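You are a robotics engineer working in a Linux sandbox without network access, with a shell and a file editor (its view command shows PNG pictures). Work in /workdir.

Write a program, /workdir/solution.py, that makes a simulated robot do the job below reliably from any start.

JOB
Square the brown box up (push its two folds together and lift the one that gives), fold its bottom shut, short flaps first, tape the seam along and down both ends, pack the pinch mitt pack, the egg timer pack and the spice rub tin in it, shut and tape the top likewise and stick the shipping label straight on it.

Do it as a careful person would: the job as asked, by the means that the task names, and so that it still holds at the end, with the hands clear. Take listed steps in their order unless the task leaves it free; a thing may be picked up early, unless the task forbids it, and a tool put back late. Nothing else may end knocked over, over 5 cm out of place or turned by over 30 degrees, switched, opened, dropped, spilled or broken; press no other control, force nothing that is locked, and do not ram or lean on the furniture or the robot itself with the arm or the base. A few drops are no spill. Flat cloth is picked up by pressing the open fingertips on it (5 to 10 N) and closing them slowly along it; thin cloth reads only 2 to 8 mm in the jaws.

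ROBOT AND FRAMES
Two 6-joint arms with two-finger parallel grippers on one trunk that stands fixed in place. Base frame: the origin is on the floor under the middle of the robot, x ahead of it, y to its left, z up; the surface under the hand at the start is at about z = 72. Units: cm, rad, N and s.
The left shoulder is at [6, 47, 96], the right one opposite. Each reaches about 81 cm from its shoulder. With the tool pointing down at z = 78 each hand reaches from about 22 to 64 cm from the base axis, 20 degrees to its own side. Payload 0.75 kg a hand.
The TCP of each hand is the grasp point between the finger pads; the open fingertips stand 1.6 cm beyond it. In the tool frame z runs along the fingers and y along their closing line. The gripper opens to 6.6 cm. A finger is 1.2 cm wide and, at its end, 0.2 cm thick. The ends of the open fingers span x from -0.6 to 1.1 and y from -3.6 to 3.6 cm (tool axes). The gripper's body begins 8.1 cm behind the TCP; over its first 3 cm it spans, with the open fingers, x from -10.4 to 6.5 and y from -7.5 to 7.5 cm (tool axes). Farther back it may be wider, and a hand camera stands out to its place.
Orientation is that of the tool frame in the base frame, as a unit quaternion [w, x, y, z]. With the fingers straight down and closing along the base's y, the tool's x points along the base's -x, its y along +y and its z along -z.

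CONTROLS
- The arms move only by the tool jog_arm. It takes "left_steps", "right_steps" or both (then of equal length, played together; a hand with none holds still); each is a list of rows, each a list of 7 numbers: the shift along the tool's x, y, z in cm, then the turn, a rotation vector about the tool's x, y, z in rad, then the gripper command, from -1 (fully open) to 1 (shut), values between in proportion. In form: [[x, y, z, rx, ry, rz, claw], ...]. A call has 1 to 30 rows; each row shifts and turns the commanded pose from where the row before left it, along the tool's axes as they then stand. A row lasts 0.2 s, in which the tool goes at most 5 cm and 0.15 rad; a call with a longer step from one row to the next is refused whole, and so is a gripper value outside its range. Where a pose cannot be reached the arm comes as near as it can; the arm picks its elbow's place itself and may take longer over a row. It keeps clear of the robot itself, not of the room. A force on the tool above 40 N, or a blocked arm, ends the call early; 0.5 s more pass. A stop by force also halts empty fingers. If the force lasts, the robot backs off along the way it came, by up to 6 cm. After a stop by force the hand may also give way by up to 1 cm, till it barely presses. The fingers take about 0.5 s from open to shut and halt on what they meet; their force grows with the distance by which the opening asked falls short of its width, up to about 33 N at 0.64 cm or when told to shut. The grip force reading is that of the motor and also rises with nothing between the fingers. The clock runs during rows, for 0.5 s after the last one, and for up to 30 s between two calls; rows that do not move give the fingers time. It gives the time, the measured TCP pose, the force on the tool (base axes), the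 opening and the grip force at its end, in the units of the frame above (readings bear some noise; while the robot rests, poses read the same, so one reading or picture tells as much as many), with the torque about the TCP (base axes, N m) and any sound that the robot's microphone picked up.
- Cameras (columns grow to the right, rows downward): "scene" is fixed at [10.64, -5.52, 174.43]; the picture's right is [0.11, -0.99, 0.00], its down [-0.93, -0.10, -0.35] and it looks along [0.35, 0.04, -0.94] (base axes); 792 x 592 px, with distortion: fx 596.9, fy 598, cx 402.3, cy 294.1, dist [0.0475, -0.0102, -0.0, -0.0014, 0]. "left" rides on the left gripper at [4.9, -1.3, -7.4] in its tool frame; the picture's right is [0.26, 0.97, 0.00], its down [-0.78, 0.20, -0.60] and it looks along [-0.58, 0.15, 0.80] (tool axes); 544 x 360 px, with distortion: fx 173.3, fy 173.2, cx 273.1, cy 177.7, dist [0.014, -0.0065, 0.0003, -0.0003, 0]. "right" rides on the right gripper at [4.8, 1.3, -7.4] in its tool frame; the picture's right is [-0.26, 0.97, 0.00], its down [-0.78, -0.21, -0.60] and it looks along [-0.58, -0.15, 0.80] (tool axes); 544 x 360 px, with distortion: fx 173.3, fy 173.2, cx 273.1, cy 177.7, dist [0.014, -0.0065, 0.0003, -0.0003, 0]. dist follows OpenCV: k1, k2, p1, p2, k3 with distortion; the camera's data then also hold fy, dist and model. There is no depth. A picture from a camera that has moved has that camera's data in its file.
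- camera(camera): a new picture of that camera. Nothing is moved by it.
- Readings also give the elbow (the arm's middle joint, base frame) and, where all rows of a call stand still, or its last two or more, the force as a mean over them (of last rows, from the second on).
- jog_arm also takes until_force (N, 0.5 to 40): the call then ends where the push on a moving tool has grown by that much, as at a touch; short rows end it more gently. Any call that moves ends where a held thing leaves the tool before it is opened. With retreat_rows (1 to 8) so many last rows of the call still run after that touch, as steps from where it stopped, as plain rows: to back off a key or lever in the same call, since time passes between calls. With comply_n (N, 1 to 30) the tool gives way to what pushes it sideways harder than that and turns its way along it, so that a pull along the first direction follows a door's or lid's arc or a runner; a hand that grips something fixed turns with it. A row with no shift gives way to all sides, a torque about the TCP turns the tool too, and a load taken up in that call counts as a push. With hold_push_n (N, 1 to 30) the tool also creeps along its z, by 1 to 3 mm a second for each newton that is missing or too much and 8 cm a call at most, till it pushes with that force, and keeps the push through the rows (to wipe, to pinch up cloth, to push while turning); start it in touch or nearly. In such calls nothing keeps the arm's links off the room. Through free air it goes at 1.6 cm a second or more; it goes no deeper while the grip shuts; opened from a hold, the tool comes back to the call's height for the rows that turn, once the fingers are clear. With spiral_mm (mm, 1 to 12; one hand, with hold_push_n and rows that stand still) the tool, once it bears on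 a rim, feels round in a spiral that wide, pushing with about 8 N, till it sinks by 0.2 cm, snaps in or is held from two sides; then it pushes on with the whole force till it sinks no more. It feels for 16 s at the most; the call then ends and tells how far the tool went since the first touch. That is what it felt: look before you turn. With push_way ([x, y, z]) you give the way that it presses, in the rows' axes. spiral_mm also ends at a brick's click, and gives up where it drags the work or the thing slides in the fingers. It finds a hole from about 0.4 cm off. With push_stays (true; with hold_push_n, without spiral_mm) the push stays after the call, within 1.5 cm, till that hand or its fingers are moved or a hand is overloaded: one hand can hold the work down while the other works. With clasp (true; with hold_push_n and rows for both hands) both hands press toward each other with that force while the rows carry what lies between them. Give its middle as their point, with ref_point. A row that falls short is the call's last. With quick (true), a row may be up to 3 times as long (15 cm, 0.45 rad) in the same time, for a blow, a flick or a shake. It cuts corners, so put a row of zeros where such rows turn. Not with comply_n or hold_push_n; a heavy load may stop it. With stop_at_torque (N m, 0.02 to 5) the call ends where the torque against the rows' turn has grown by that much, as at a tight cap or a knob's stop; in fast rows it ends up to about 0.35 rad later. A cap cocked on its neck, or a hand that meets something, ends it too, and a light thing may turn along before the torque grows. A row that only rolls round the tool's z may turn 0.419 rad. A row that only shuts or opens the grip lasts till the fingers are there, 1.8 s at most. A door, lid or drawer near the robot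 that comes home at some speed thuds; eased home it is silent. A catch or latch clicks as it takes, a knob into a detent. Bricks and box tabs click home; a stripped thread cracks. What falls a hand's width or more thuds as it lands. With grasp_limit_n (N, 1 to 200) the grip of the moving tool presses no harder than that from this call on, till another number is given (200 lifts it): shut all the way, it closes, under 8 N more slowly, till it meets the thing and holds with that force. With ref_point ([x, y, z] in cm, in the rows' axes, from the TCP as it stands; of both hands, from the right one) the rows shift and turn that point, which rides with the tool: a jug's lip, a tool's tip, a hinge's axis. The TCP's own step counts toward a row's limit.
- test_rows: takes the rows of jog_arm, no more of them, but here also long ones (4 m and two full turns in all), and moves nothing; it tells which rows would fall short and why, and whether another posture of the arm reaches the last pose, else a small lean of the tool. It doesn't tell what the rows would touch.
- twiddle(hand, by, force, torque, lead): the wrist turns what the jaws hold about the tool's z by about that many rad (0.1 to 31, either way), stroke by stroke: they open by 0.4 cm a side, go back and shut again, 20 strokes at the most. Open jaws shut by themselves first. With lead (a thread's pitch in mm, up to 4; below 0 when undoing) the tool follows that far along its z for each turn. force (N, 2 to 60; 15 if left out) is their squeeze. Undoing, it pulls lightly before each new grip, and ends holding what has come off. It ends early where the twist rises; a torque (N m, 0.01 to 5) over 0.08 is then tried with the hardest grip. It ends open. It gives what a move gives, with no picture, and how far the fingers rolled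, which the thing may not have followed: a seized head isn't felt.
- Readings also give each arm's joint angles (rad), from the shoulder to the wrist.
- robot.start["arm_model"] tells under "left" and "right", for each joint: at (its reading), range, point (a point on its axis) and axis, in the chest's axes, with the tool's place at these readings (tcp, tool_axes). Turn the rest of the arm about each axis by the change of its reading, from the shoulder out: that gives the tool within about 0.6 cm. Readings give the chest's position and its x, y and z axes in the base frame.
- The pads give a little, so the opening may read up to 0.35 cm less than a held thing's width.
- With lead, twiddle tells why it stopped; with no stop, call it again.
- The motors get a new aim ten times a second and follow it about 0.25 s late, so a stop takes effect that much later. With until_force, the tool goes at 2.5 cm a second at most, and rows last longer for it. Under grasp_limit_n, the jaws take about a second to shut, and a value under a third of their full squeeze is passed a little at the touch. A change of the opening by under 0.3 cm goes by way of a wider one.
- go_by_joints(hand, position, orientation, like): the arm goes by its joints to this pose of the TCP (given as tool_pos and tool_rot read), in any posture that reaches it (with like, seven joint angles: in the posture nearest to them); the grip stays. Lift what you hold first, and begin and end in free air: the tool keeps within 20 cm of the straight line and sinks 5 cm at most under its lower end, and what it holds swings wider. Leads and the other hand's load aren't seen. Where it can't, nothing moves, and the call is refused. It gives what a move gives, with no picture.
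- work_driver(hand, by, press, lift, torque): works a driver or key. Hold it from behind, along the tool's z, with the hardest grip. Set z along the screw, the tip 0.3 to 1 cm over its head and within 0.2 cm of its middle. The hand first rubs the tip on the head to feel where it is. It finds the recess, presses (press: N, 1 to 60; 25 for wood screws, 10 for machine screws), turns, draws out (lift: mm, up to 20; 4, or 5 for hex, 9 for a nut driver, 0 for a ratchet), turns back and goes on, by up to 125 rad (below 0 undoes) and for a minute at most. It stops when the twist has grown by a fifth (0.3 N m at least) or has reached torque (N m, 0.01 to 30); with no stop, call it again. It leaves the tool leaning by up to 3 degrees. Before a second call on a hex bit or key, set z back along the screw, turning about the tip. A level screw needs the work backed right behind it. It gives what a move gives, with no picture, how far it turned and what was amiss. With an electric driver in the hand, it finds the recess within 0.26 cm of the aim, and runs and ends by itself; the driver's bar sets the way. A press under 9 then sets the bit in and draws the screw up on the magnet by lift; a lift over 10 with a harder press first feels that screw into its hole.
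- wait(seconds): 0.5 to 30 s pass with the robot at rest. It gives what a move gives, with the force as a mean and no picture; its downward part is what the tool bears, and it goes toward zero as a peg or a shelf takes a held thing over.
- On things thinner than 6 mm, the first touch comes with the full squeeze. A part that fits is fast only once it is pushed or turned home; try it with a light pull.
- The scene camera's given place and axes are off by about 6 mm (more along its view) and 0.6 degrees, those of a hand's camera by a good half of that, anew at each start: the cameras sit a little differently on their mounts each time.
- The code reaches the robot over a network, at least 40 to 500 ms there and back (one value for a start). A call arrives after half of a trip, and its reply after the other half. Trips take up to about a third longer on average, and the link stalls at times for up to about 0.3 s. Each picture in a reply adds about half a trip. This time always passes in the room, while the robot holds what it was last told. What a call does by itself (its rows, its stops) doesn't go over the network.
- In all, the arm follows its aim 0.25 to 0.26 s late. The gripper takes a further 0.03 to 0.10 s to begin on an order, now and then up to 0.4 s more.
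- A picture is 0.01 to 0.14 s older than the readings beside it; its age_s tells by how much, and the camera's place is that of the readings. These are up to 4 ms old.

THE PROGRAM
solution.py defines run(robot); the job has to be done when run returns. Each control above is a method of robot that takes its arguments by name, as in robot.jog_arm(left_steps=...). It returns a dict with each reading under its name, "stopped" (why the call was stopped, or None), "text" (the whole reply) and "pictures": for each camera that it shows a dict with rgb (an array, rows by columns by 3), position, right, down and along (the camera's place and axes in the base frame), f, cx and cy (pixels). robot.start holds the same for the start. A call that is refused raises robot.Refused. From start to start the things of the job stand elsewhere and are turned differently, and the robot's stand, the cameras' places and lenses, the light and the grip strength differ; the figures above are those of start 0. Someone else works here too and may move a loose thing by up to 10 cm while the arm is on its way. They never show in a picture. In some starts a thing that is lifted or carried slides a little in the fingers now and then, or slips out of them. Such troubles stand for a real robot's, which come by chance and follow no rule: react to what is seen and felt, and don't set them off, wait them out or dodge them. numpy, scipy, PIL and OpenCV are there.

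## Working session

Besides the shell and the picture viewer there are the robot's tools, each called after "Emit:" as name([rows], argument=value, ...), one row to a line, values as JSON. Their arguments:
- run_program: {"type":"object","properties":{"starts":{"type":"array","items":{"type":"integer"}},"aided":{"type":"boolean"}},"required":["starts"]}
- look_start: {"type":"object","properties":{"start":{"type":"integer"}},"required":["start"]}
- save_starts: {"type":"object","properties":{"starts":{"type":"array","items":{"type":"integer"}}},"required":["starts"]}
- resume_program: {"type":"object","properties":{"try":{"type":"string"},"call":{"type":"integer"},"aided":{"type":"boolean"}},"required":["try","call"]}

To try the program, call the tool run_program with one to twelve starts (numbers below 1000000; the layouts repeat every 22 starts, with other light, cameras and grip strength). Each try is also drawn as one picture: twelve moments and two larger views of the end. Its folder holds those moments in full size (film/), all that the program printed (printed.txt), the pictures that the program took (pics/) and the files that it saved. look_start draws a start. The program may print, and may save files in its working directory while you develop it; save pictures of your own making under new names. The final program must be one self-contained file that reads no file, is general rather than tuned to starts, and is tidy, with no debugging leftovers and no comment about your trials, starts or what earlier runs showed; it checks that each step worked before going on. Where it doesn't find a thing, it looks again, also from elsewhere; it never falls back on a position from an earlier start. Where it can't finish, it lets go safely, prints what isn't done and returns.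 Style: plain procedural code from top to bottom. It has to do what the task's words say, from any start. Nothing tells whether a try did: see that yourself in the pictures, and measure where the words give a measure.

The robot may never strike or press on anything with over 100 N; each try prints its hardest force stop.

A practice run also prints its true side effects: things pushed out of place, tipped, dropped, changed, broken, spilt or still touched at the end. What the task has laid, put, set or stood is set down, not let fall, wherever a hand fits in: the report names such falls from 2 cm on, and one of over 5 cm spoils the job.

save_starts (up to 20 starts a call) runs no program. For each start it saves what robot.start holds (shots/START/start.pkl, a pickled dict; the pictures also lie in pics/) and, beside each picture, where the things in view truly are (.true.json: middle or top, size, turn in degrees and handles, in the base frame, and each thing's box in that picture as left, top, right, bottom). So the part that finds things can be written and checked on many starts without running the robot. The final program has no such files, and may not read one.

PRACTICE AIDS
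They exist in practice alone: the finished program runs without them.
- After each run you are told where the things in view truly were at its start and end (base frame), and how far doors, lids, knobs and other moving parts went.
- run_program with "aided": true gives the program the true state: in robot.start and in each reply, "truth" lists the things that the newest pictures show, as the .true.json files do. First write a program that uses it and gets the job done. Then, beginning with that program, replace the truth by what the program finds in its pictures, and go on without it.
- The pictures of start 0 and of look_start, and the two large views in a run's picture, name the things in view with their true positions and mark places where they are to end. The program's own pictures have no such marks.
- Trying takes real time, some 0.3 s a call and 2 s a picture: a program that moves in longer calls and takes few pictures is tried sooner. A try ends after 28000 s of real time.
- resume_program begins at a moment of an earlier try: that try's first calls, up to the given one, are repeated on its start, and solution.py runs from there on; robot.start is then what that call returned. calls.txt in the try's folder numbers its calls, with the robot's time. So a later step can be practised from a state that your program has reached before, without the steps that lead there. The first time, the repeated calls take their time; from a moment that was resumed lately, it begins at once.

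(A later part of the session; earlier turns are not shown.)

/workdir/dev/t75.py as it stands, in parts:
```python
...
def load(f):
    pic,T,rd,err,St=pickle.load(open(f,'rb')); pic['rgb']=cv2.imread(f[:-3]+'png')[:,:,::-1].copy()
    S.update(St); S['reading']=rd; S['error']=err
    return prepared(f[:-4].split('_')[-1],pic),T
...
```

```bash
cd /workdir; cat src/45_survey.py | head -5; grep -n "def check_unmoved" -A22 src/*.py; grep -n "def look_for" -A25 src/*.py;  grep -n "def watch" -A28 src/*.py; sed -n 60,120p runs/100_start338/calls.txt | cut -c1-150
```

```text
VIEWS = {'right': (((-4, -6, 24), 0.3), ((0, -22, 18), 0.0), ((-2, -18, 18), 1.6), ((-13, -6, 20), 1.7),
                   ((-2, 6, 22), 0.2), ((-4, -2, 22), -1.4)),
         'left': (((-6, 18, 24), 0.3), ((2, 26, 17), 0.0), ((0, 24, 18), 1.6), ((-12, 20, 20), 1.5),
                  ((-10, 14, 18), -1.4), ((2, 28, 26), -1.2))}

src/35_things.py:150:def check_unmoved(what, shape, tone, place, cameras=(*HANDS, 'scene'), least=0.3):
src/35_things.py-151-    """With a hand about to touch a thing, makes sure that it shows where it was seen, and no better elsewhere."""
src/35_things.py-152-    cams = [look(name) for name in cameras]
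src/35_things.py-153-    now = search(cams, shape, tone, place, 11, turns(24, 6), 1.2)
src/35_things.py-154-    before, after = (contrast(cams, shape(one), tone, 1) for one in (place, now))
src/35_things.py-155-    note('     unmoved', what, round(before, 2), round(after, 2), (now - place)[:3])
src/35_things.py-156-    if before < least or np.linalg.norm((now - place)[:3] * V(1, 1, 12)) > 1.6 and after > before + 0.2:
src/35_things.py-157-        raise Trouble('the %s has been moved' % what)
src/35_things.py-158-
src/35_things.py-159-
src/35_things.py-160-def note_thing(name, place):
src/35_things.py-161-    S[name] = place
src/35_things.py-162-    S['room'][name] = [block((place[0], place[1], place[3] + SIZES[name][2] / 2), SIZES[name], rz(place[2]))]
src/35_things.py-163-
src/35_things.py-164-
src/35_things.py-165-def note_tray(place):
src/35_things.py-166-    S['tray'] = place
src/35_things.py-167-    S['room']['tray'] = [block(standing(place, 0.4)[1], TRAY, rz(place[2]))]
src/35_things.py-168-
src/35_things.py-169-
src/35_things.py-170-def note_gun(place):
src/35_things.py-171-    S['gun'] = place
src/35_things.py-172-    G, middle = standing(place, GUN_HEIGHT)
src/35_things.py:122:def look_for(what, hand, find, near, span, *more, distance=22):
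src/35_things.py-123-    """Finds a thing with a hand's camera; if it is not where expected, with the scene camera's help or from elsewhere."""
src/35_things.py-124-    for shift, swing, rise in ((0, 0, 65), (0, 50, 50), (0, -50, 65), (12, 0, 50), (-12, 0, 65)):
src/35_things.py-125-        target = V(near[0], near[1] + shift, TABLE + 3)
src/35_things.py-126-        cam = watch(hand, target, distance + abs(shift) / 2, bearing(hand, target) + swing, (rise, 115 - rise, 80, 35))
src/35_things.py-127-        place = find([cam], near, np.add(span, abs(shift)), *more)
src/35_things.py-128-        if place is not None:
src/35_things.py-129-            return place
src/35_things.py-130-        hint = find([look('scene')], near, np.add(span, 15), *more)
src/35_things.py-131-        near, distance = near if hint is None else hint, distance + 2
src/35_things.py-132-    raise Trouble('the %s is not to be seen' % what)
src/35_things.py-133-
src/35_things.py-134-
src/35_things.py-135-def hover_over(what, hand, approach, find, place, *more):
src/35_things.py-136-    """Brings a hand close to a thing, and follows the thing if its camera then shows it elsewhere. Returns its place.
src/35_things.py-137-
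src/35_things.py-138-    approach(place) gives the joint angles and the opening to go to.
src/35_things.py-139-    """
src/35_things.py-140-    for _ in range(4):
src/35_things.py-141-        travel(hand, *approach(place))
src/35_things.py-142-        settle(hand)
src/35_things.py-143-        seen = find([look(hand)], place, 12, *more)
src/35_things.py-144-        if seen is not None and np.hypot(*(seen - place)[:2]) < 1.5 and abs(seen[2] - place[2]) < 0.15:
src/35_things.py-145-            return seen
src/35_things.py-146-        place = look_for(what, hand, find, place if seen is None else seen, 12, *more)
src/35_things.py-147-    raise Trouble('the %s is not where the hand expects it' % what)
src/30_see.py:96:def watch(hand, target, distance=24, heading=None, rises=(65, 50, 80, 35), sides=(1, -1)):
src/30_see.py-97-    """Takes a hand to where its camera sees a point well, if it can from this heading (degrees), and takes a picture."""
src/30_see.py-98-    if heading is None:
src/30_see.py-99-        heading = bearing(hand, target)
src/30_see.py-100-
src/30_see.py-101-    def way(style):
src/30_see.py-102-        swing, rise, side = style
src/30_see.py-103-        back = rz(np.radians(heading + swing))[:, 0]
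src/30_see.py-104-        z = leaning(-back, 90 - rise)
src/30_see.py-105-        return [(target - z * distance, frame(z, side * np.cross(UP, back)) @ ry(0.27))]
src/30_see.py-106-
src/30_see.py-107-    styles = itertools.product((0, 25, -25, 50, -50, 90, -90, 180), rises, sides)
src/30_see.py-108-    travel(hand, best_option(hand, way, styles, (), 6.6)[2], 6.6)
src/30_see.py-109-    S['watcher'] = hand
src/30_see.py-110-    return look(hand)
src/30_see.py-111-
src/30_see.py-112-
src/30_see.py-113-def coloured(hues, pale, dark=0.08, glare=0.0):
src/30_see.py-114-    """A function that tells for each pixel how well it has a hue in this range and is neither paler nor darker.
src/30_see.py-115-
src/30_see.py-116-    Bright pixels may be paler by so much glare.
src/30_see.py-117-    """
src/30_see.py-118-    def tone(cam):
src/30_see.py-119-        h, s, v = np.moveaxis(cam['hsv'], -1, 0)
src/30_see.py-120-        return ((h - hues[0]) % 360 <= (hues[1] - hues[0]) % 360) * np.clip((s + glare * v - pale) / 0.1, 0, 1) * (v > dark)
src/30_see.py-121-    return tone
src/30_see.py-122-
src/30_see.py-123-
src/30_see.py-124-def bright(cam):
60 104.2 s jog_arm
61 106.0 s jog_arm
62 107.4 s jog_arm
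63 110.4 s jog_arm
64 112.8 s jog_arm
65 118.0 s jog_arm
66 118.1 s camera
67 123.0 s jog_arm
68 127.6 s jog_arm
69 127.7 s camera
70 127.9 s camera
71 133.1 s jog_arm
72 137.9 s jog_arm
73 138.0 s camera
74 138.2 s camera
75 138.3 s camera
76 140.2 s jog_arm
77 141.2 s jog_arm
78 142.9 s jog_arm
79 145.4 s jog_arm
80 148.4 s jog_arm
81 150.0 s jog_arm
82 153.0 s jog_arm
83 157.8 s jog_arm
84 159.8 s jog_arm
85 164.7 s jog_arm
86 164.8 s camera
87 169.6 s jog_arm
88 174.5 s jog_arm
89 174.6 s camera
90 174.7 s camera
91 181.6 s jog_arm
92 186.4 s jog_arm
93 186.5 s camera
94 191.4 s jog_arm
95 196.4 s jog_arm
96 196.5 s camera
97 196.7 s camera
98 201.9 s jog_arm
99 206.7 s jog_arm
100 206.8 s camera
101 207.0 s camera
102 207.1 s camera
103 208.9 s jog_arm
104 209.9 s jog_arm
105 211.0 s jog_arm
106 212.9 s jog_arm
107 214.5 s jog_arm
108 217.5 s jog_arm
109 219.1 s jog_arm
110 222.1 s jog_arm
111 226.9 s jog_arm
112 228.9 s jog_arm
113 233.7 s jog_arm
114 233.8 s camera
115 238.7 s jog_arm
116 243.6 s jog_arm
117 243.7 s camera
118 243.8 s camera
119 250.7 s jog_arm
120 255.5 s jog_arm
```

View /workdir/runs/100_start338/film.png

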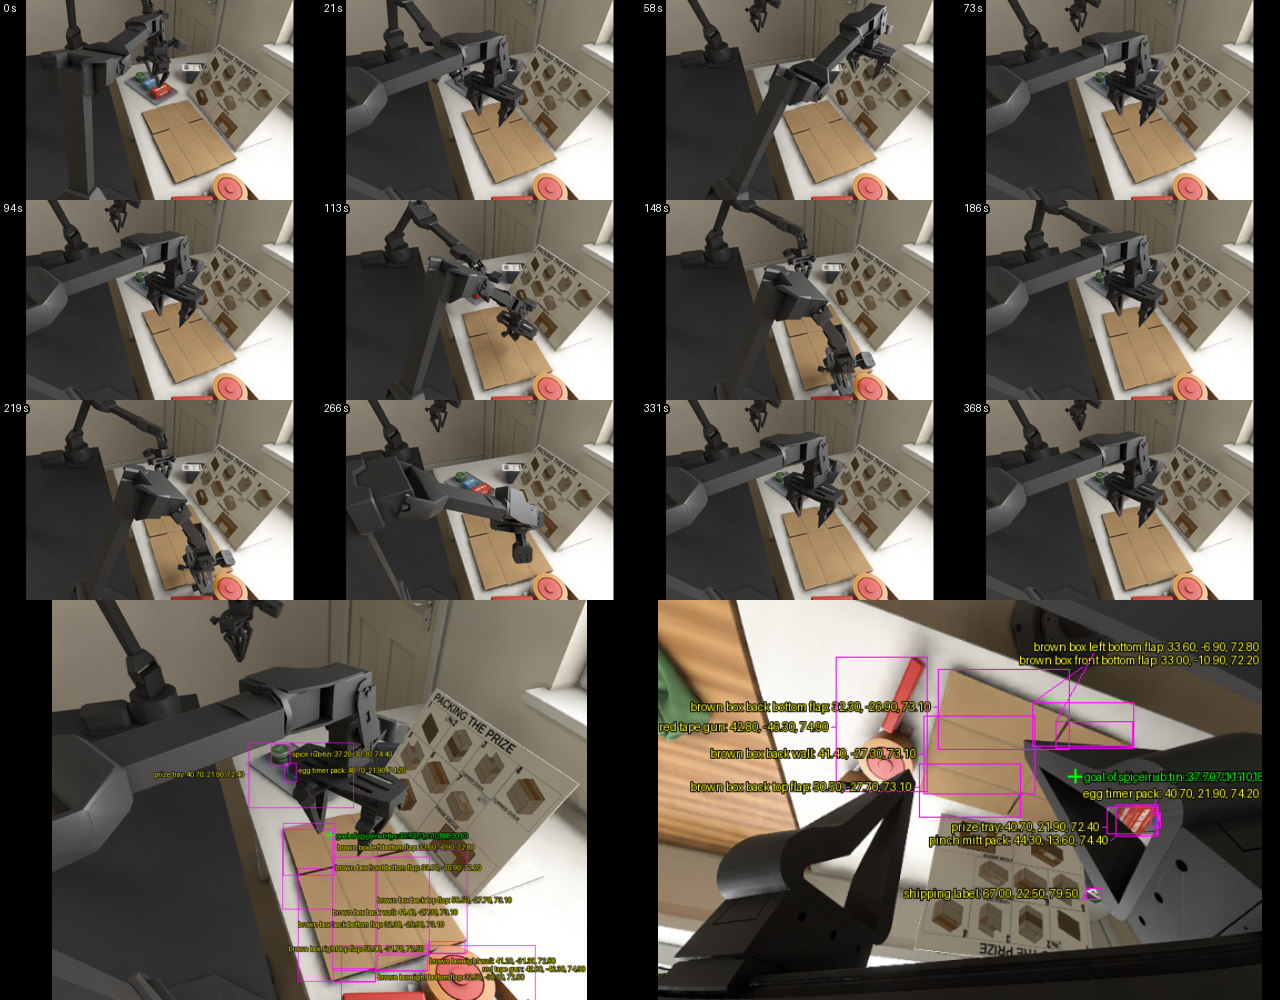

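```bash
cd /workdir; tail -75 runs/100_start349/calls.txt | awk '{printf "%s:%s:%s ", $1,$2,substr($4,1,3)}'; echo; echo; tail -75 runs/100_start342/calls.txt | awk '{printf "%s:%s:%s ", $1,$2,substr($4,1,3)}'; echo; cat dev/harness.py; cat dev/load.py; cat dev/dry.py
```

```text
498:1119.3:jog 499:1120.8:jog 500:1122.2:jog 501:1123.7:jog 502:1125.2:jog 503:1126.6:jog 504:1128.1:jog 505:1129.6:jog 506:1131.1:jog 507:1132.5:jog 508:1163.2:wai 509:1165.9:jog 510:1171.8:jog 511:1171.9:cam 512:1176.9:jog 513:1183.0:jog 514:1183.2:cam 515:1183.4:cam 516:1190.6:jog 517:1190.8:cam 518:1191.1:cam 519:1196.2:jog 520:1196.4:cam 521:1198.0:jog 522:1201.1:jog 523:1202.6:jog 524:1205.4:jog 525:1210.9:jog 526:1212.6:jog 527:1213.7:jog 528:1218.6:jog 529:1218.7:cam 530:1223.7:jog 531:1228.6:jog 532:1228.8:cam 533:1229.0:cam 534:1236.3:jog 535:1236.4:cam 536:1238.1:jog 537:1241.1:jog 538:1242.6:jog 539:1245.7:jog 540:1248.4:jog 541:1250.0:jog 542:1251.1:jog 543:1256.0:jog 544:1256.2:cam 545:1261.2:jog 546:1266.1:jog 547:1266.2:cam 548:1266.5:cam 549:1273.5:jog 550:1273.6:cam 551:1275.3:jog 552:1278.4:jog 553:1279.8:jog 554:1282.9:jog 555:1285.4:jog 556:1287.1:jog 557:1288.1:jog 558:1293.0:jog 559:1293.2:cam 560:1298.2:jog 561:1303.0:jog 562:1303.2:cam 563:1303.5:cam 564:1310.8:jog 565:1311.0:cam 566:1312.6:jog 567:1315.7:jog 568:1317.2:jog 569:1320.2:jog 570:1322.7:jog 571:1324.4:jog 572:1325.5:jog 

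516:1167.9:jog 517:1170.0:jog 518:1171.5:jog 519:1173.0:jog 520:1174.5:jog 521:1176.0:jog 522:1177.5:jog 523:1179.0:jog 524:1180.5:jog 525:1182.0:jog 526:1183.5:jog 527:1185.0:jog 528:1186.5:jog 529:1217.2:wai 530:1219.9:jog 531:1226.0:jog 532:1226.2:cam 533:1231.0:jog 534:1237.2:jog 535:1237.4:cam 536:1237.7:cam 537:1245.5:jog 538:1245.7:cam 539:1247.4:jog 540:1250.5:jog 541:1252.0:jog 542:1255.2:jog 543:1257.1:jog 544:1258.8:jog 545:1259.9:jog 546:1264.7:jog 547:1264.9:cam 548:1269.7:jog 549:1274.5:jog 550:1274.7:cam 551:1274.9:cam 552:1282.8:jog 553:1283.0:cam 554:1284.8:jog 555:1287.9:jog 556:1289.4:jog 557:1292.5:jog 558:1294.2:jog 559:1295.9:jog 560:1297.0:jog 561:1301.7:jog 562:1301.9:cam 563:1306.7:jog 564:1311.5:jog 565:1311.7:cam 566:1311.9:cam 567:1319.0:jog 568:1319.2:cam 569:1321.0:jog 570:1324.2:jog 571:1325.6:jog 572:1328.7:jog 573:1330.4:jog 574:1332.1:jog 575:1333.2:jog 576:1338.0:jog 577:1338.1:cam 578:1343.0:jog 579:1347.7:jog 580:1348.0:cam 581:1348.3:cam 582:1356.6:jog 583:1356.8:cam 584:1358.6:jog 585:1361.7:jog 586:1363.2:jog 587:1366.3:jog 588:1368.2:jog 589:1370.0:jog 590:1371.1:jog 


# ======== development harness ========
import pickle, sys, traceback, time
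np.set_printoptions(precision=2, suppress=True, linewidth=170)
LOG = open('log.txt', 'w'); H = dict(n=0, pic=0, truth={}, all={}, t0=time.process_time())
def note(*a, **k): print(*a, file=LOG, **k); LOG.flush()
def bare(): return {k: v for k, v in S.items() if k not in ('robot', 'reading', 'pictures', 'put back')}
def force(hand):
    return V(*S['reading'].get(hand + '_mean force', S['reading'][hand + '_ft_force']))
def on_plane(cam, pixels, point, normal=UP):
    d = rays(cam, pixels)
    return cam['position'] + d * ((point - cam['position']) @ normal / (d @ normal))[:, None]
def rays(cam, pixels):
    K = np.array([[cam['f'], 0, cam['cx']], [0, cam['fy'], cam['cy']], [0, 0, 1.0]])
    flat = cv2.undistortPoints(np.asarray(pixels, float).reshape(-1, 1, 2), K, V(*cam['dist'])).reshape(-1, 2)
    return flat[:, :1] * cam['right'] + flat[:, 1:] * cam['down'] + cam['along']
class Proxy:
    def __init__(s, r): s.r = r; s.start = r.start; s.Refused = r.Refused
    def __getattr__(s, k):
        def f(**a):
            r = getattr(s.r, k)(**a); H['n'] += 1
            if r.get('truth'): H['truth'] = {t['name']: t for t in r['truth']}
            if k == 'camera':
                H['pic'] = H['n']; H['last'] = r['pictures'][a['camera']]; H['all'].update({n: dict(t, call=H['n']) for n, t in H['truth'].items()})
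                pic = dict(H['last'], rgb=cv2.imencode('.png', H['last']['rgb'])[1]) if 0 else {x: y for x, y in H['last'].items() if x != 'rgb'}
                pickle.dump((pic, H['truth'], {x: y for x, y in S['reading'].items() if x not in ('pictures', 'text', 'truth')}, S['error'], bare()), open('%04d_%s.pkl' % (H['n'], a['camera']), 'wb'))
                cv2.imwrite('%04d_%s.png' % (H['n'], a['camera']), H['last']['rgb'][:, :, ::-1])
            else:
                x = [l for l in r['text'].split('\n') if not l.startswith(('clock', 'left_', 'right_', 'chest', 'left joints', 'right joints', 'truth', 'stops so'))]
                if x: note('   call', H['n'], [l[:200] for l in x])
            return r
        return f
def show(tag='', hands=HANDS):
    for h in hands:
        p, R = pose(h); a = aim(h)
        note('%s [%d] %s tip' % (tag, H['n'], h[0]), tip(h), 'lag', p - a[0], np.round(np.degrees(rotvec(R @ a[1].T))), 'F', np.round(force(h)), 'gap', gap(h))
def tight(hand, slack, G):
    x = {k: V(*v).round(1).tolist() for k, v in G.items() if min(v) < 0.8}
    if x or slack < -0.5: note('   tight', hand, round(slack, 1), x, traceback.extract_stack()[-3].name)
def hinges(T): return ' '.join('%s:%.0f' % (''.join(w[0] for w in n.split()[2:]), t['now']) for n, t in sorted(T.items()) if 'now' in t)
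def state(tag, *cams):
    T = {}
    for c in cams or ('scene',):
        S['robot'].camera(camera=c); T.update(H['truth'])
    b = T.get('brown box'); note('# %s [%d] t%.0f' % (tag, H['n'], S['reading']['clock']), hinges(T), '|', b and (b['centre'], b['yaw'], b['tilt']))
    H['T'] = T
    return T
def th(tag): state(tag); show(tag)
TRUE_NAMES = {'tray': 'prize tray', 'gun': 'red tape gun', 'label': 'shipping label', 'leaflet': 'box leaflet', 'flat': 'brown box'}
def true_place(name, T, place):
    if name == 'box':
        g = lambda n: V(*T['brown box' + n]['centre']) if 'brown box' + n in T else None
        l, r, b, f = g(' left wall'), g(' right wall'), g(' back wall'), g('')
        ends, sides = l is not None and r is not None, b is not None and f is not None
        if ends and abs(l[2] - r[2]) < 9: c, d = (l + r) / 2, r - l; a = np.arctan2(d[1], d[0])
        elif sides: c, d = (b + f) / 2, b - f; a = np.arctan2(d[1], d[0]) + np.pi / 2
        else: return None
        return V(c[0], c[1], place[2] + wrap(2 * (a - place[2])) / 2)
    t = T.get(TRUE_NAMES.get(name, name))
    if t: return V(*t['centre'][:2], place[2] + wrap(4 * (np.radians(t['yaw']) - place[2])) / 4)
def told(name, place, *scores):
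    T = {n: t for n, t in H['all'].items() if t['call'] > H['n'] - 7}; true = true_place(name, T, place)
    deg = lambda p: np.r_[p[:2], np.degrees(p[2])]
    note('   saw [%d]' % H['n'], name, deg(place), np.degrees(place[3:]).round() if name == 'box' else '', 'ERR', true is not None and deg(place[:3] - true), V(*scores), hinges(T) if name == 'box' else '')
def peek():
    middle, along, across = box_axes(S['box']); top = RIMS[S['stance']]
    for hand, sign in (('right', 1), ('left', -1)):
        def way(o):
            out, lat, ang, lean = o
            x = rz(np.radians(ang)) @ along * sign
            z = leaning(-x, lean)
            return [(middle + along * sign * out + across * lat + UP * (top + 5), frame(z, np.cross(z, x)))]
        opts = [(out, lat * -SIDE[hand], ang * sign * -SIDE[hand], lean) for out in ((18, 16, 14) if sign > 0 else (13, 11)) for lat in (4, 9) for ang in (20, 45) for lean in (0, -15, 15)]
        try:
            o, q = choose(hand, way, opts, (), 6.6); travel(hand, q, 6.6); look(hand); note('   peek', hand, H['n']); park(hand)
        except Trouble as e: note('   peek failed', hand, e)
def checkpoint(name):
    pickle.dump((H['n'], bare(), sorted(S['put back'])), open('cp_%s.pkl' % name, 'wb')); note('CHECKPOINT', name, H['n'])
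def logged(number, what, step):
    def f():
        if not S['goes']: checkpoint(str(number))
        note('=== %d %s go %d call %d t%.0f cpu %.0f' % (number, what, S['goes'], H['n'], S['reading']['clock'], time.process_time() - H['t0']))
        if H.get('troubles', 0) + S['goes'] > PATIENCE: raise KeyboardInterrupt('out of patience')
        H['troubles'] = H.get('troubles', 0) + (S['goes'] > 0)
        step()
    return f
_run, _begin = run, begin
def run(robot):
    global STEPS, begin
    _begin(Proxy(robot)); begin = lambda robot: None
    STEPS = [(what, logged(i, what, step)) for i, (what, step) in enumerate(STEPS)][FIRST:LAST + 1]
    if RESUME:
        H['n'], d, back = pickle.load(open(RESUME, 'rb')); S.update(d)
        if 'right' in back: S['put back']['right'] = lay_gun
    try:
        if 'experiment' in globals(): experiment()
        _run(robot); checkpoint(str(LAST + 1))
    except BaseException:
        note(traceback.format_exc())
    note('END call %d t%.0f cpu %.0f' % (H['n'], S['reading']['clock'], time.process_time() - H['t0']))
import glob,pickle,json,sys,time
for f in sorted(glob.glob('/workdir/src/*.py')): exec(compile(open(f).read(),f,'exec'))
np.set_printoptions(precision=2, suppress=True, linewidth=170)
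def TT(st):
    T={}
    for s in (st,(st+22)%44):
        if s>39: continue
        for c in ('left','right','scene'):
            for t in json.load(open(f'/workdir/shots/{s}/pics/000_{c}.true.json'))['things']: T.setdefault(t['name'],t)
    return T
class FakeRobot: pass
S['casts']={'left':[],'right':[],'scene':[]}
def fake(st):
    r=FakeRobot(); r.start=pickle.load(open(f'/workdir/shots/{st}/start.pkl','rb')); S.clear(); begin(r); return r
def shot(path):
    pic,T,rd,err,se=pickle.load(open(path,'rb'))
    if isinstance(se,dict): S.update(se); pic['rgb']=cv2.imread(path[:-3]+'png')[:,:,::-1].copy()
    S.update(reading=rd,error=err)
    if 'scene' not in err: err['scene']=se if se is not None else np.zeros(6)
    return prepared(path.split('_')[-1][:-4],pic),T
def rectify(cam,origin,a,b,ar,br,k=30):
    u,v=np.meshgrid(np.arange(ar[0],ar[1],1/k),np.arange(br[1],br[0],-1/k))
    im=cv2.remap(cam['rgb'],*[np.ascontiguousarray(x) for x in np.moveaxis(project(cam,origin+u[...,None]*a+v[...,None]*b).astype(np.float32),-1,0)],cv2.INTER_CUBIC)[:,:,::-1].copy()
    for x in range(int(np.ceil(ar[0])),int(ar[1])+1):
        for y in range(int(np.ceil(br[0])),int(br[1])+1):
            cv2.circle(im,(int((x-ar[0])*k),int((br[1]-y)*k)),2 if x%5==0 and y%5==0 else 1,(255,255,0) if x%5==0 or y%5==0 else (0,200,0),-1)
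        if x%5==0: cv2.putText(im,str(x),(int((x-ar[0])*k),12),0,0.45,(255,0,0))
    for y in range(int(np.ceil(br[0])),int(br[1])+1):
        if y%5==0: cv2.putText(im,str(y),(0,int((br[1]-y)*k)),0,0.45,(255,0,0))
    return im
def note(*a): pass
def told(*a): pass
def true_flat(T):
    if 'brown box' in T: b=T['brown box']; return V(*b['centre'][:2],np.radians(b['yaw']))
    scene=prepared('scene',S['robot'].start['pictures']['scene'])
    return fit_edges([scene], flat_shape, search_flat(scene), (3, 3, 0.1), card_mask, (12, 8, 5, 3, 2))[0]
def true_room(T):
    for n in SIZES:
        t=T[n]; note_thing(n,V(*t['centre'][:2],np.radians(t['yaw']),72.4))
    if 'prize tray' in T:
        t=T['prize tray']; S['room']['tray']=[block(t['centre'],t['size'],rz(np.radians(t['yaw'])))]
    t=T['shipping label']; h=np.radians(t['yaw']+90); S['room']['feeder']=[block(V(*t['centre'])+rz(h)[:,0]*2.6-UP*3.8,(11.8,12,7.5),rz(h))]
    if 'red tape gun' in T: t = T['red tape gun']; note_gun(V(*t['centre'][:2], np.radians(t['yaw'])))
    t=T.get('box leaflet')
    if t: S['room']['leaflet']=[block(t['centre'],t['size'],rz(np.radians(t['yaw'])))]
    else: del S['room']['leaflet']
def RUN(st): return sorted(glob.glob(f'/workdir/runs/*_start{st}/truth.pk'))[-1][:-9]
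def TR(st): return pickle.load(open(RUN(st)+'/truth.pk','rb'))
HAVE=sorted({int(f.split('start')[1].split('/')[0]) for f in glob.glob('/workdir/runs/*/truth.pk')})
def overlay(cam,shape,tone,size=260,pad=1.25):
    P,Tg,O,seen=shape; use=seen(cam)&((P-cam['position'])@cam['along']>2); px=project(cam,P)
    tgt,nrm,good,free=find_edges(cam,P,Tg,O,2,tone(cam).astype(np.float32),cam['free'])
    hit=good&(np.abs(((px-tgt)*nrm).sum(1))<1)
    q=np.clip(px[use],0,cam['rgb'].shape[1::-1]) if use.any() else V((0,0),(100,100)); c=(q.max(0)+q.min(0))/2; k=size/max((q.max(0)-q.min(0)).max()*pad,30)
    im=cam['rgb'][:,:,::-1].copy(); im[cam['free']<0.5]//=2
    im=cv2.warpAffine(im,V((k,0,size/2-k*c[0]),(0,k,size/2-k*c[1])),(size,size),flags=cv2.INTER_CUBIC)
    for p,h,f in zip(px[use],hit[use],free[use]): cv2.circle(im,((p-c)*k+size/2).astype(int).tolist(),1,(0,255,0) if h else (255,0,255) if f else (255,128,0),-1)
    return im
def sheet(ims,cols):
    ims=ims+[0*ims[0]]*(-len(ims)%cols)
    cv2.imwrite('/workdir/view/v.png',np.vstack([np.hstack(ims[i:i+cols]) for i in range(0,len(ims),cols)]))
exec(open('/workdir/dev/load.py').read())
import traceback
exec(open('/workdir/src/50_square.py').read().replace('if not 29 < span < 38','if False'))
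LAY=pickle.load(open('/workdir/dev/layouts.pkl','rb')); SC=[]; H={'n':0}
def show(*a,**k): pass
state=th=checkpoint=check_unmoved=check_grip=look=show
def note(*a,**k):
    if a and a[0]=='   choose':
        SC.append('%s%.1f'%(a[1][0],a[2][0]))
    if a and a[0]=='   place': SC.append('P%.1f(%g,%g,%g)'%(a[1],*a[2],a[3]))
    if a and a[0]=='   berth': SC.append('B%.1f>%.1f(%g,%g,%.0f)'%(a[4],a[3],*a[1][:2],a[2]))
    if a and a[0]=='   relay': SC.append('R%.1f'%a[2][0])
def play(paths,rest=1,**o):
    for h,p in paths.items(): S['aim'][h]=nearest_posture(h,*forward(h,p[-1]),p[-1])
def run_joints(h,path): S['aim'][h]=path[-1]
def joints(h): return S['aim'][h] if h in S['aim'] else np.delete(S['reading'][h+'_joint angles'],2)
def find_flat(c,near,*a): return near if 'box' in S else V(*CUR['flat'])
def find_gun(c,near,*a): return V(*CUR['gun'])
def find_label(c,near,*a): return V(*CUR['label'])
def find_tray(c,near,*a): return V(*CUR['tray'])
def find_leaflet(c,near,*a): return V(*CUR['leaflet'])
def find_thing(c,near,span,name): return S.get(name,V(*CUR[name]))
def fit_box(cams,numbers,stance,most): return 0.9,numbers,stance
def camera_against_flat(c,p): return dict(name=CAM[0])
CAM=['scene']
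def look(n): CAM[0]=n
def refined(c,sh,t,start,*a): return start,1
H['truth']={}
def tight(hand, slack, G):
    x = {k: V(*v).round(1).tolist() for k, v in G.items() if min(v) < 0.8}
    if x or slack < -0.5: SC.append('T(%s %.1f %s %s)'%(hand[0], slack, x, traceback.extract_stack()[-3].name))
def contrast(*a): return 1
import re; exec(re.search(r'def peek.*?(?=def checkpoint)', open('/workdir/dev/harness.py').read(), re.S).group(0).replace("note('   peek failed', hand, e)", 'print(e)'))
def gap(h): return S['grip'][h]
check_box_unmoved=show
exec(open('/workdir/src/60_gun.py').read().replace('if missing < 1.2','if True').replace("if 'rip' not in","if 0 and 'rip' not in"))
exec(open('/workdir/src/70_label.py').read().replace('white = np','white = 1 or np').replace('place, match = refined(cams, stuck, bright, search(','place, match = (V(0,0,S["box"][2]),1) or (cams,(').replace('told(','0 and told('))
def label_askew(side): return 0.0
TC=[0]
def tape_contrast(cam,top):
    TC[0]+=1; p,R=aim('right'); SC.append('V(%.0f,%.0f,%.0f x%.0f z%.0f)'%(*p,np.degrees(np.arctan2(R[1,0],R[0,0])),np.degrees(np.arccos(-R[2,2])))) if len(sys.argv)<4 else 0
    return V(1.0*(TC[0]%4==0))
_begin=begin
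exec(open('/workdir/src/90_run.py').read())
def calibrate(v,p): return p
def dry(st=0):
    global CUR; CUR=LAY[st]
    r=fake(st); r.start.setdefault('right_wrist_torque',[0,0,0]); r.wait=lambda **k: None; r.Refused=KeyboardInterrupt; S['goes']=0
def dry_all(st,first=0,last=99):
    dry(st); out=[]; t=time.time()
    for i,(what,step) in enumerate(STEPS[:last+1]):
        del SC[:]
        try: step()
        except Trouble as e:
            tb=traceback.extract_tb(sys.exc_info()[2]); out.append('%d:%s !! %s @ %s'%(i,' '.join(SC),e,[(f.name,f.lineno) for f in tb[1:-1]])); break
        low=[s for s in SC if s[0] not in 'lr' or float(s[1:])<0.55]
        if low: out.append('%d:%s'%(i,' '.join(low)))
    print(st,'%.0fs'%(time.time()-t),' | '.join(out),flush=True)
def force(h): return np.zeros(3)
```

View /workdir/runs/100_start349/film.png

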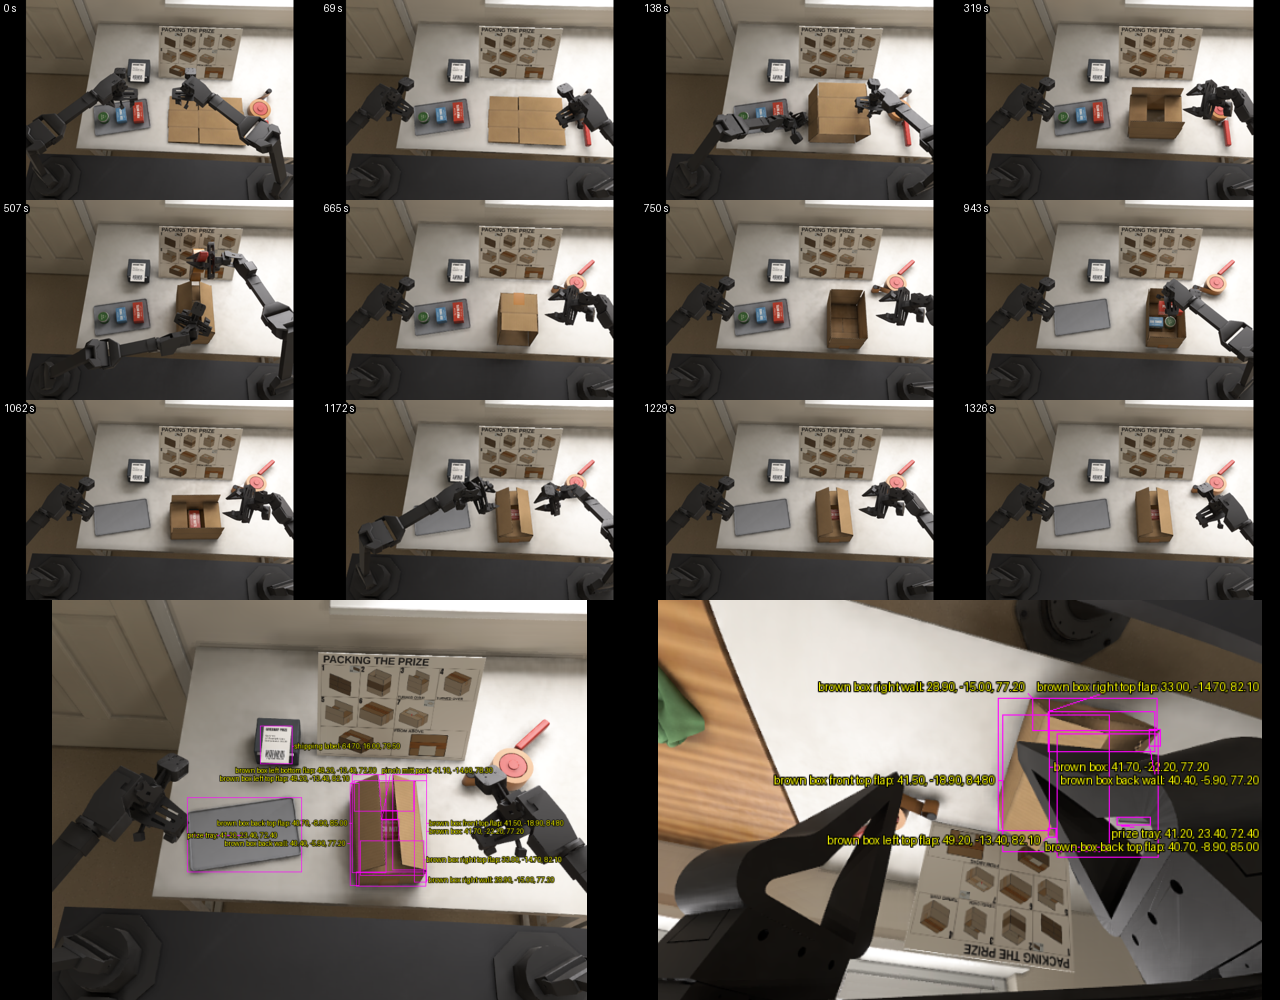

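View /workdir/runs/100_start342/film.png

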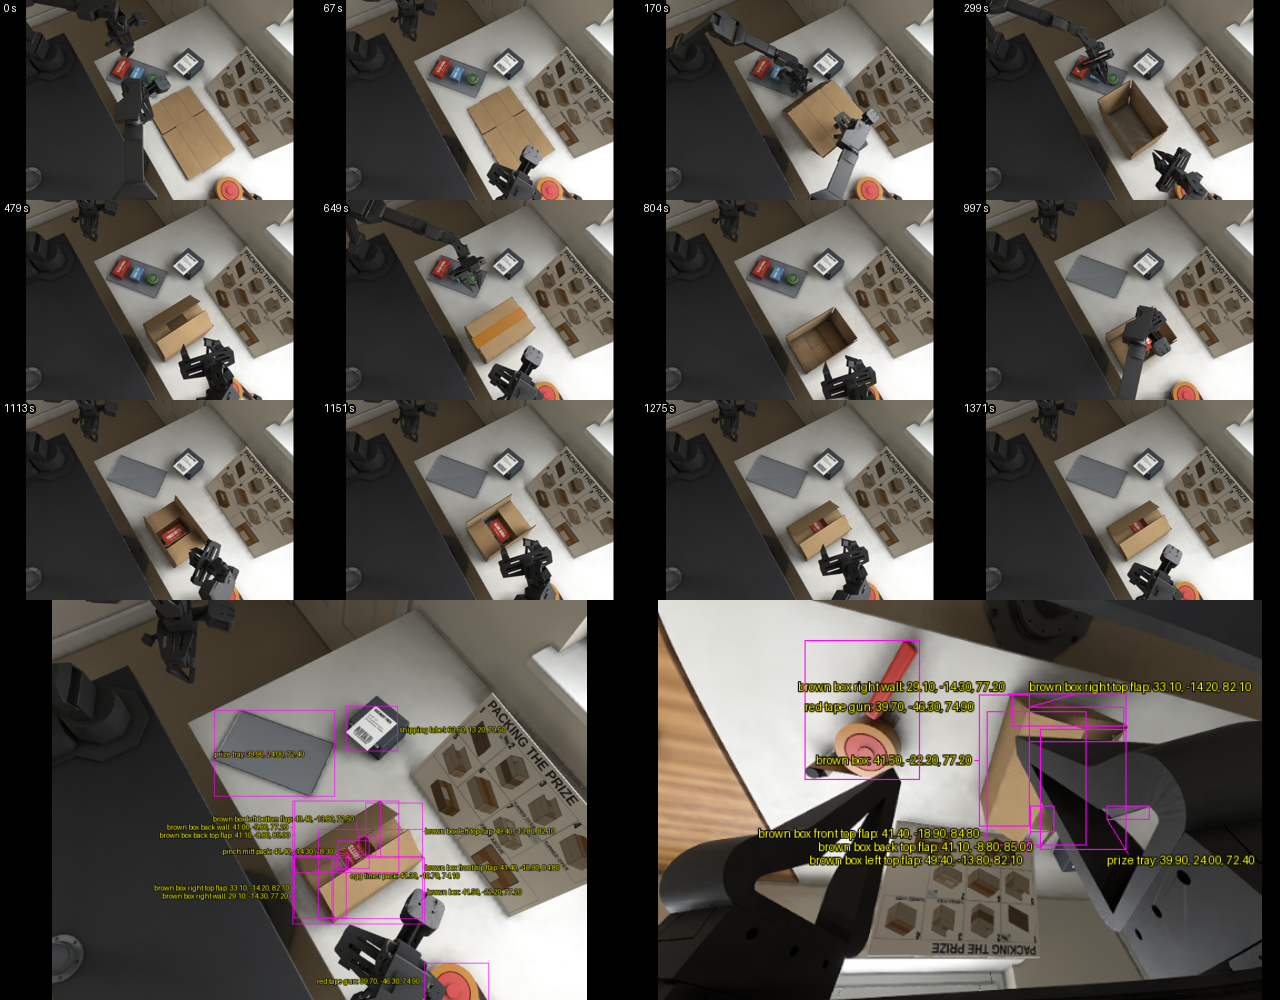

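```bash
cd /workdir; python3 - <<'E'
import pickle, numpy as np
L=pickle.load(open('dev/layouts.pkl','rb'))
for k in sorted(L) if isinstance(L,dict) else range(len(L)):
    g=L[k]['gun']; f=L[k]['leaflet']; print(k, np.round(g[:2],1), round(np.degrees(g[2])), '| leaflet', np.round(f[:2],1), round(np.degrees(f[2])))
E
sed -n 215,275p runs/100_start349/calls.txt | awk '{printf "%s:%s:%s ", $1,$2,substr($4,1,3)}'; sed -n 1,121p src/35_things.py; sed -n 168,181p src/35_things.py
```

```text
0 [ 41.9 -45.5] -17 | leaflet [ 69.2 -21. ] -80
1 [ 44.9 -51.6] 19 | leaflet [ 67.8 -13.5] -82
2 [ 40.  -53.9] 23 | leaflet [ 63.1 -18.5] -89
3 [ 42. -50.] 6 | leaflet [ 71.5 -15. ] -83
4 [ 44.5 -45.2] 1 | leaflet [ 65.5 -18. ] -79
5 [ 40.8 -44.4] 3 | leaflet [ 67.7 -11.3] -98
6 [ 43.3 -45. ] 0 | leaflet [ 65.6 -11. ] -90
7 [ 42.7 -43.7] 15 | leaflet [ 65.9 -13.5] -102
8 [ 42.8 -46.3] -18 | leaflet [ 59.2 -11.6] -87
9 [ 43.9 -53. ] 0 | leaflet [ 67.8 -22.5] -89
10 [ 39.9 -54.2] 17 | leaflet [ 58.1 -15.5] -92
11 [ 45. -45.] -18 | leaflet [ 66.2 -14.3] -97
12 [ 45. -48.] -12 | leaflet [ 67.  -21.7] -95
13 [ 44.2 -57.7] 7 | leaflet [ 64.6 -21. ] -81
14 [ 37. -62.] 12 | leaflet [ 62.  -31.7] -79
15 [ 45. -58.] 0 | leaflet [ 67.8 -23.3] -89
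16 [ 45. -54.] -6 | leaflet [ 67.7 -29.3] -74
17 [ 41. -51.] 6 | leaflet [ 67.7 -21. ] -78
18 [ 44. -44.] 0 | leaflet [ 67.8 -18.7] -74
19 [ 44. -50.] 0 | leaflet [ 67.  -16.5] -89
20 [ 34.4 -64.6] 7 | leaflet [ 61. -33.] -87
21 [ 40.6 -58.7] -3 | leaflet [ 68.5 -25.5] -85
215:506.1:jog 216:506.2:cam 217:506.5:cam 218:506.7:cam 219:509.5:jog 220:513.4:jog 221:515.5:jog 222:516.5:jog 223:519.4:jog 224:522.1:jog 225:524.8:jog 226:526.8:jog 227:531.9:jog 228:537.2:jog 229:541.3:jog 230:546.7:jog 231:550.6:jog 232:556.0:jog 233:557.8:jog 234:560.1:jog 235:562.8:jog 236:566.7:jog 237:570.5:jog 238:572.8:jog 239:577.9:jog 240:578.7:jog 241:580.4:jog 242:583.5:jog 243:585.0:jog 244:587.9:jog 245:591.0:jog 246:596.1:jog 247:601.0:jog 248:601.1:cam 249:606.1:jog 250:610.8:jog 251:610.9:cam 252:611.2:cam 253:616.5:jog 254:616.6:cam 255:619.1:jog 256:621.6:jog 257:623.3:go_ 258:624.8:jog 259:631.1:jog 260:631.3:cam 261:631.5:cam 262:631.7:cam 263:633.4:jog 264:634.5:jog 265:636.6:jog 266:639.6:jog 267:641.7:jog 268:644.0:jog 269:646.7:jog 270:649.0:jog 271:651.9:jog 272:653.6:go_ 273:656.8:jog 274:657.0:cam 275:662.0:jog 

# ---------------------------------------------------------------- finding things
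# A place is x, y and a heading; that of a thing to pack also has the height of its foot.

SIZES = {'spice rub tin': V(5.6, 5.6, 4.0), 'egg timer pack': V(7.5, 5.0, 3.6), 'pinch mitt pack': V(10.5, 5.2, 4.0)}
TONES = {'spice rub tin': GREEN, 'egg timer pack': BLUE, 'pinch mitt pack': RED}
SOLIDS = {name: prism(circle((0, 0), 2.7), 0, 2.7) if 'tin' in name else cuboid(size, 0.4) for name, size in SIZES.items()}
TIN_TOP, TIN_LID = edge_points(ring_edges(circle((0, 0), 2.55)), 0.3), prism(circle((0, 0), 2.65), 2.75, 4)
TRAY, LABEL_HEIGHT = V(17, 29, 0.8), 7.55
TRAY_SOLID, FEEDER_SOLID = cuboid(TRAY, 1), prism(rectangle(-2.3, 8.4, -5.9, 5.9), 0, 7.4)
LABEL_EDGES = edge_points(ring_edges(rectangle(-5.7, 5.7, -3.8, 3.8)), 0.4)
# The leaflet's board leans back; its drawings are (across, up, half width, half height).
LEAFLET_LEAN = 62
DRAWINGS = edge_points([edge for x, y, a, b in ((-15, 22.3, 2.8, 2), (-5, 23, 3, 3), (5, 23, 2.7, 3), (15, 23.3, 3.2, 2.8),
                                                (-15, 14, 3.6, 3), (-5, 14.3, 4.4, 2.7), (5, 13.3, 3.8, 2.4),
                                                (-10, 5.2, 4.7, 2.9), (10, 4.8, 5, 3.5))
                        for edge in ring_edges(rectangle(x - a, x + a, y - b, y + b))], 4)
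# The gun's axes: u from the handle to the head, v to the left and w up, as it lies on the table.
ROLLER, ROLL, GUN_HEIGHT = V(14.15, -5.05, 0), V(3.6, 0.8, 0), 2.9
HANDLE, HUB = prism(rectangle(-15.3, -2.3, -2.8, -0.6), -1.3, 1.35, 0.4), prism(circle(ROLL, 3.8), 2.5, 2.55)
TAPE_ROLL = prism(circle(ROLL, 5.5), -2.3, 2.5)
TAPE_END = prism(np.vstack([circle(ROLLER, 1.25)[[14, 16, 18, 21, 0, 3]], [(7.3, 4.8, 0)]]), -2.3, 2.5, 0.4)


def standing(place, height=0.0):
    """The axes and the foot of something at a place, so high above the table."""
    return rz(place[2]), V(place[0], place[1], TABLE + height)


def thing_shape(name, creases=True, lid=True):
    def shape(place):
        R, at = standing(place, place[3] - TABLE)
        tin = 'tin' in name
        return joined(outline([(SOLIDS[name], R, at)], [(TIN_LID, R, at)] * tin),
                      *[rim(SOLIDS[name], R, at)] * creases, *[drawn(TIN_TOP, R, at + UP * 4)] * (tin and lid))
    return shape


def tray_shape(place):
    return outline([(TRAY_SOLID, *standing(place))])


def label_shape(place):
    return drawn(LABEL_EDGES, *standing(place, LABEL_HEIGHT))


def feeder_shape(place):
    """The dark feeder round the label at this place."""
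    R, at = standing(place)
    backed = LABEL_EDGES[:, LABEL_EDGES[0, :, 0] > -2] * V(1, 1, -1)[:, None, None]
    return joined(outline([(FEEDER_SOLID, R, at)]), drawn(backed, R, at + UP * LABEL_HEIGHT))


def leaflet_axes(place):
    return rz(place[2]) @ turn((1, 0, 0), LEAFLET_LEAN)


def leaflet_shape(place):
    return drawn(DRAWINGS, leaflet_axes(place), standing(place)[1])


def gun_shape(place):
    stand = standing(place, GUN_HEIGHT)
    return outline([(HANDLE, *stand), (HUB, *stand)], [(TAPE_ROLL, *stand)])


def turns(most, step):
    """Turns in radians of up to so many degrees either way."""
    return np.radians(np.arange(-most, most + 0.1, step))


def refined(cams, shape, tone, start, spread=(1, 1, 0.1), around=0.0):
    """Fits a shape from a start and from places around it. Returns the best numbers and how well they match, 0 to 1."""
    starts = [start] + [start + np.eye(len(start))[i] * by for i in (0, 1) for by in (-around, around) if around]
    fits = [fit_edges(cams, shape, one, spread, lambda cam: 0.3 + 0.7 * tone(cam), (6, 4, 3, 2, 2)) for one in starts]
    numbers, _, hits, share, _ = max(fits, key=lambda fit: fit[2])
    return numbers, share * min(1, hits / 40)


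def find_thing(cams, near, span, name):
    """Finds a thing to pack by the colour of all of it, or of its sides alone in case glare whitens its top."""
    best, tone, is_round = (0.45, None), TONES[name], 'tin' in name
    for shape in (thing_shape(name, creases=False), thing_shape(name, lid=False)):
        place = search(cams, shape, tone, near, span, turns(0 if is_round else 80, 20), 1.4)
        place = search(cams, shape, tone, place, 2, turns(0 if is_round else 15, 5), 0.5)
        place, match = refined(cams, thing_shape(name), tone, place, (1, 1, 0.1, 0.1), 0.8)
        told(name, place, match, contrast(cams, shape(place), tone))
        if match > best[0] and match * contrast(cams, shape(place), tone) > 0.13:
            best = match, place
        if best[0] > 0.85:
            break
    return best[1]


def find_tray(cams, near, span):
    place, match = refined(cams, tray_shape, dim, search(cams, tray_shape, dim, near, span, turns(87, 6), enough=0.12))
    told('tray', place, match, contrast(cams, tray_shape(place), dim, 1))
    return place if match > 0.45 and contrast(cams, tray_shape(place), dim, 1) > 0.08 else None


def find_label(cams, near, span):
    place = search(cams, feeder_shape, dim, near, span, turns(54, 9), 1.2)
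    place, match = refined(cams, label_shape, bright, search(cams, label_shape, bright, place, 1.5, turns(9, 3), 0.4), around=0.6)
    told('label', place, match, contrast(cams, label_shape(place), bright))
    return place if match > 0.55 and contrast(cams, label_shape(place), bright) > 0.15 else None


def find_gun(cams, near, span):
    place, match = refined(cams, gun_shape, RED, search(cams, gun_shape, RED, near, span, turns(60, 6)))
    told('gun', place, match, contrast(cams, gun_shape(place), RED))
    return place if match > 0.45 and contrast(cams, gun_shape(place), RED) > 0.45 else None


def find_leaflet(cams, near, span):
    place = search(cams, leaflet_shape, dim, near, span, turns(28, 4), 1.5)
    place = search(cams, leaflet_shape, dim, place, 2, turns(4, 1), 0.8)
    told('leaflet', place, 0, contrast(cams, leaflet_shape(place), dim))
    return place if contrast(cams, leaflet_shape(place), dim) > 0.09 else None




def note_gun(place):
    S['gun'] = place
    G, middle = standing(place, GUN_HEIGHT)
    S['room']['gun'] = [block(middle + G @ ROLL, (11, 4.6, 5.8), G @ rz(angle)) for angle in np.radians((0, 45, 90, 135))]
    S['room']['gun'] += [block(middle + G @ V(-8.5, -1.7, -0.7), (13.6, 2.4, 4.4), G), block(middle + G @ V(11, -3, 0), (9, 6.6, 5.8), G)]


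def note_label(place):
    S['label'] = place
    R, at = standing(place, 3.75)
    S['room']['feeder'] = [block(at + R[:, 0] * 3, (10.8, 11.8, 7.5), R)]
    S['room']['label'] = [block(at + UP * 3.8, (11.4, 7.6, 0.2), R)]
```

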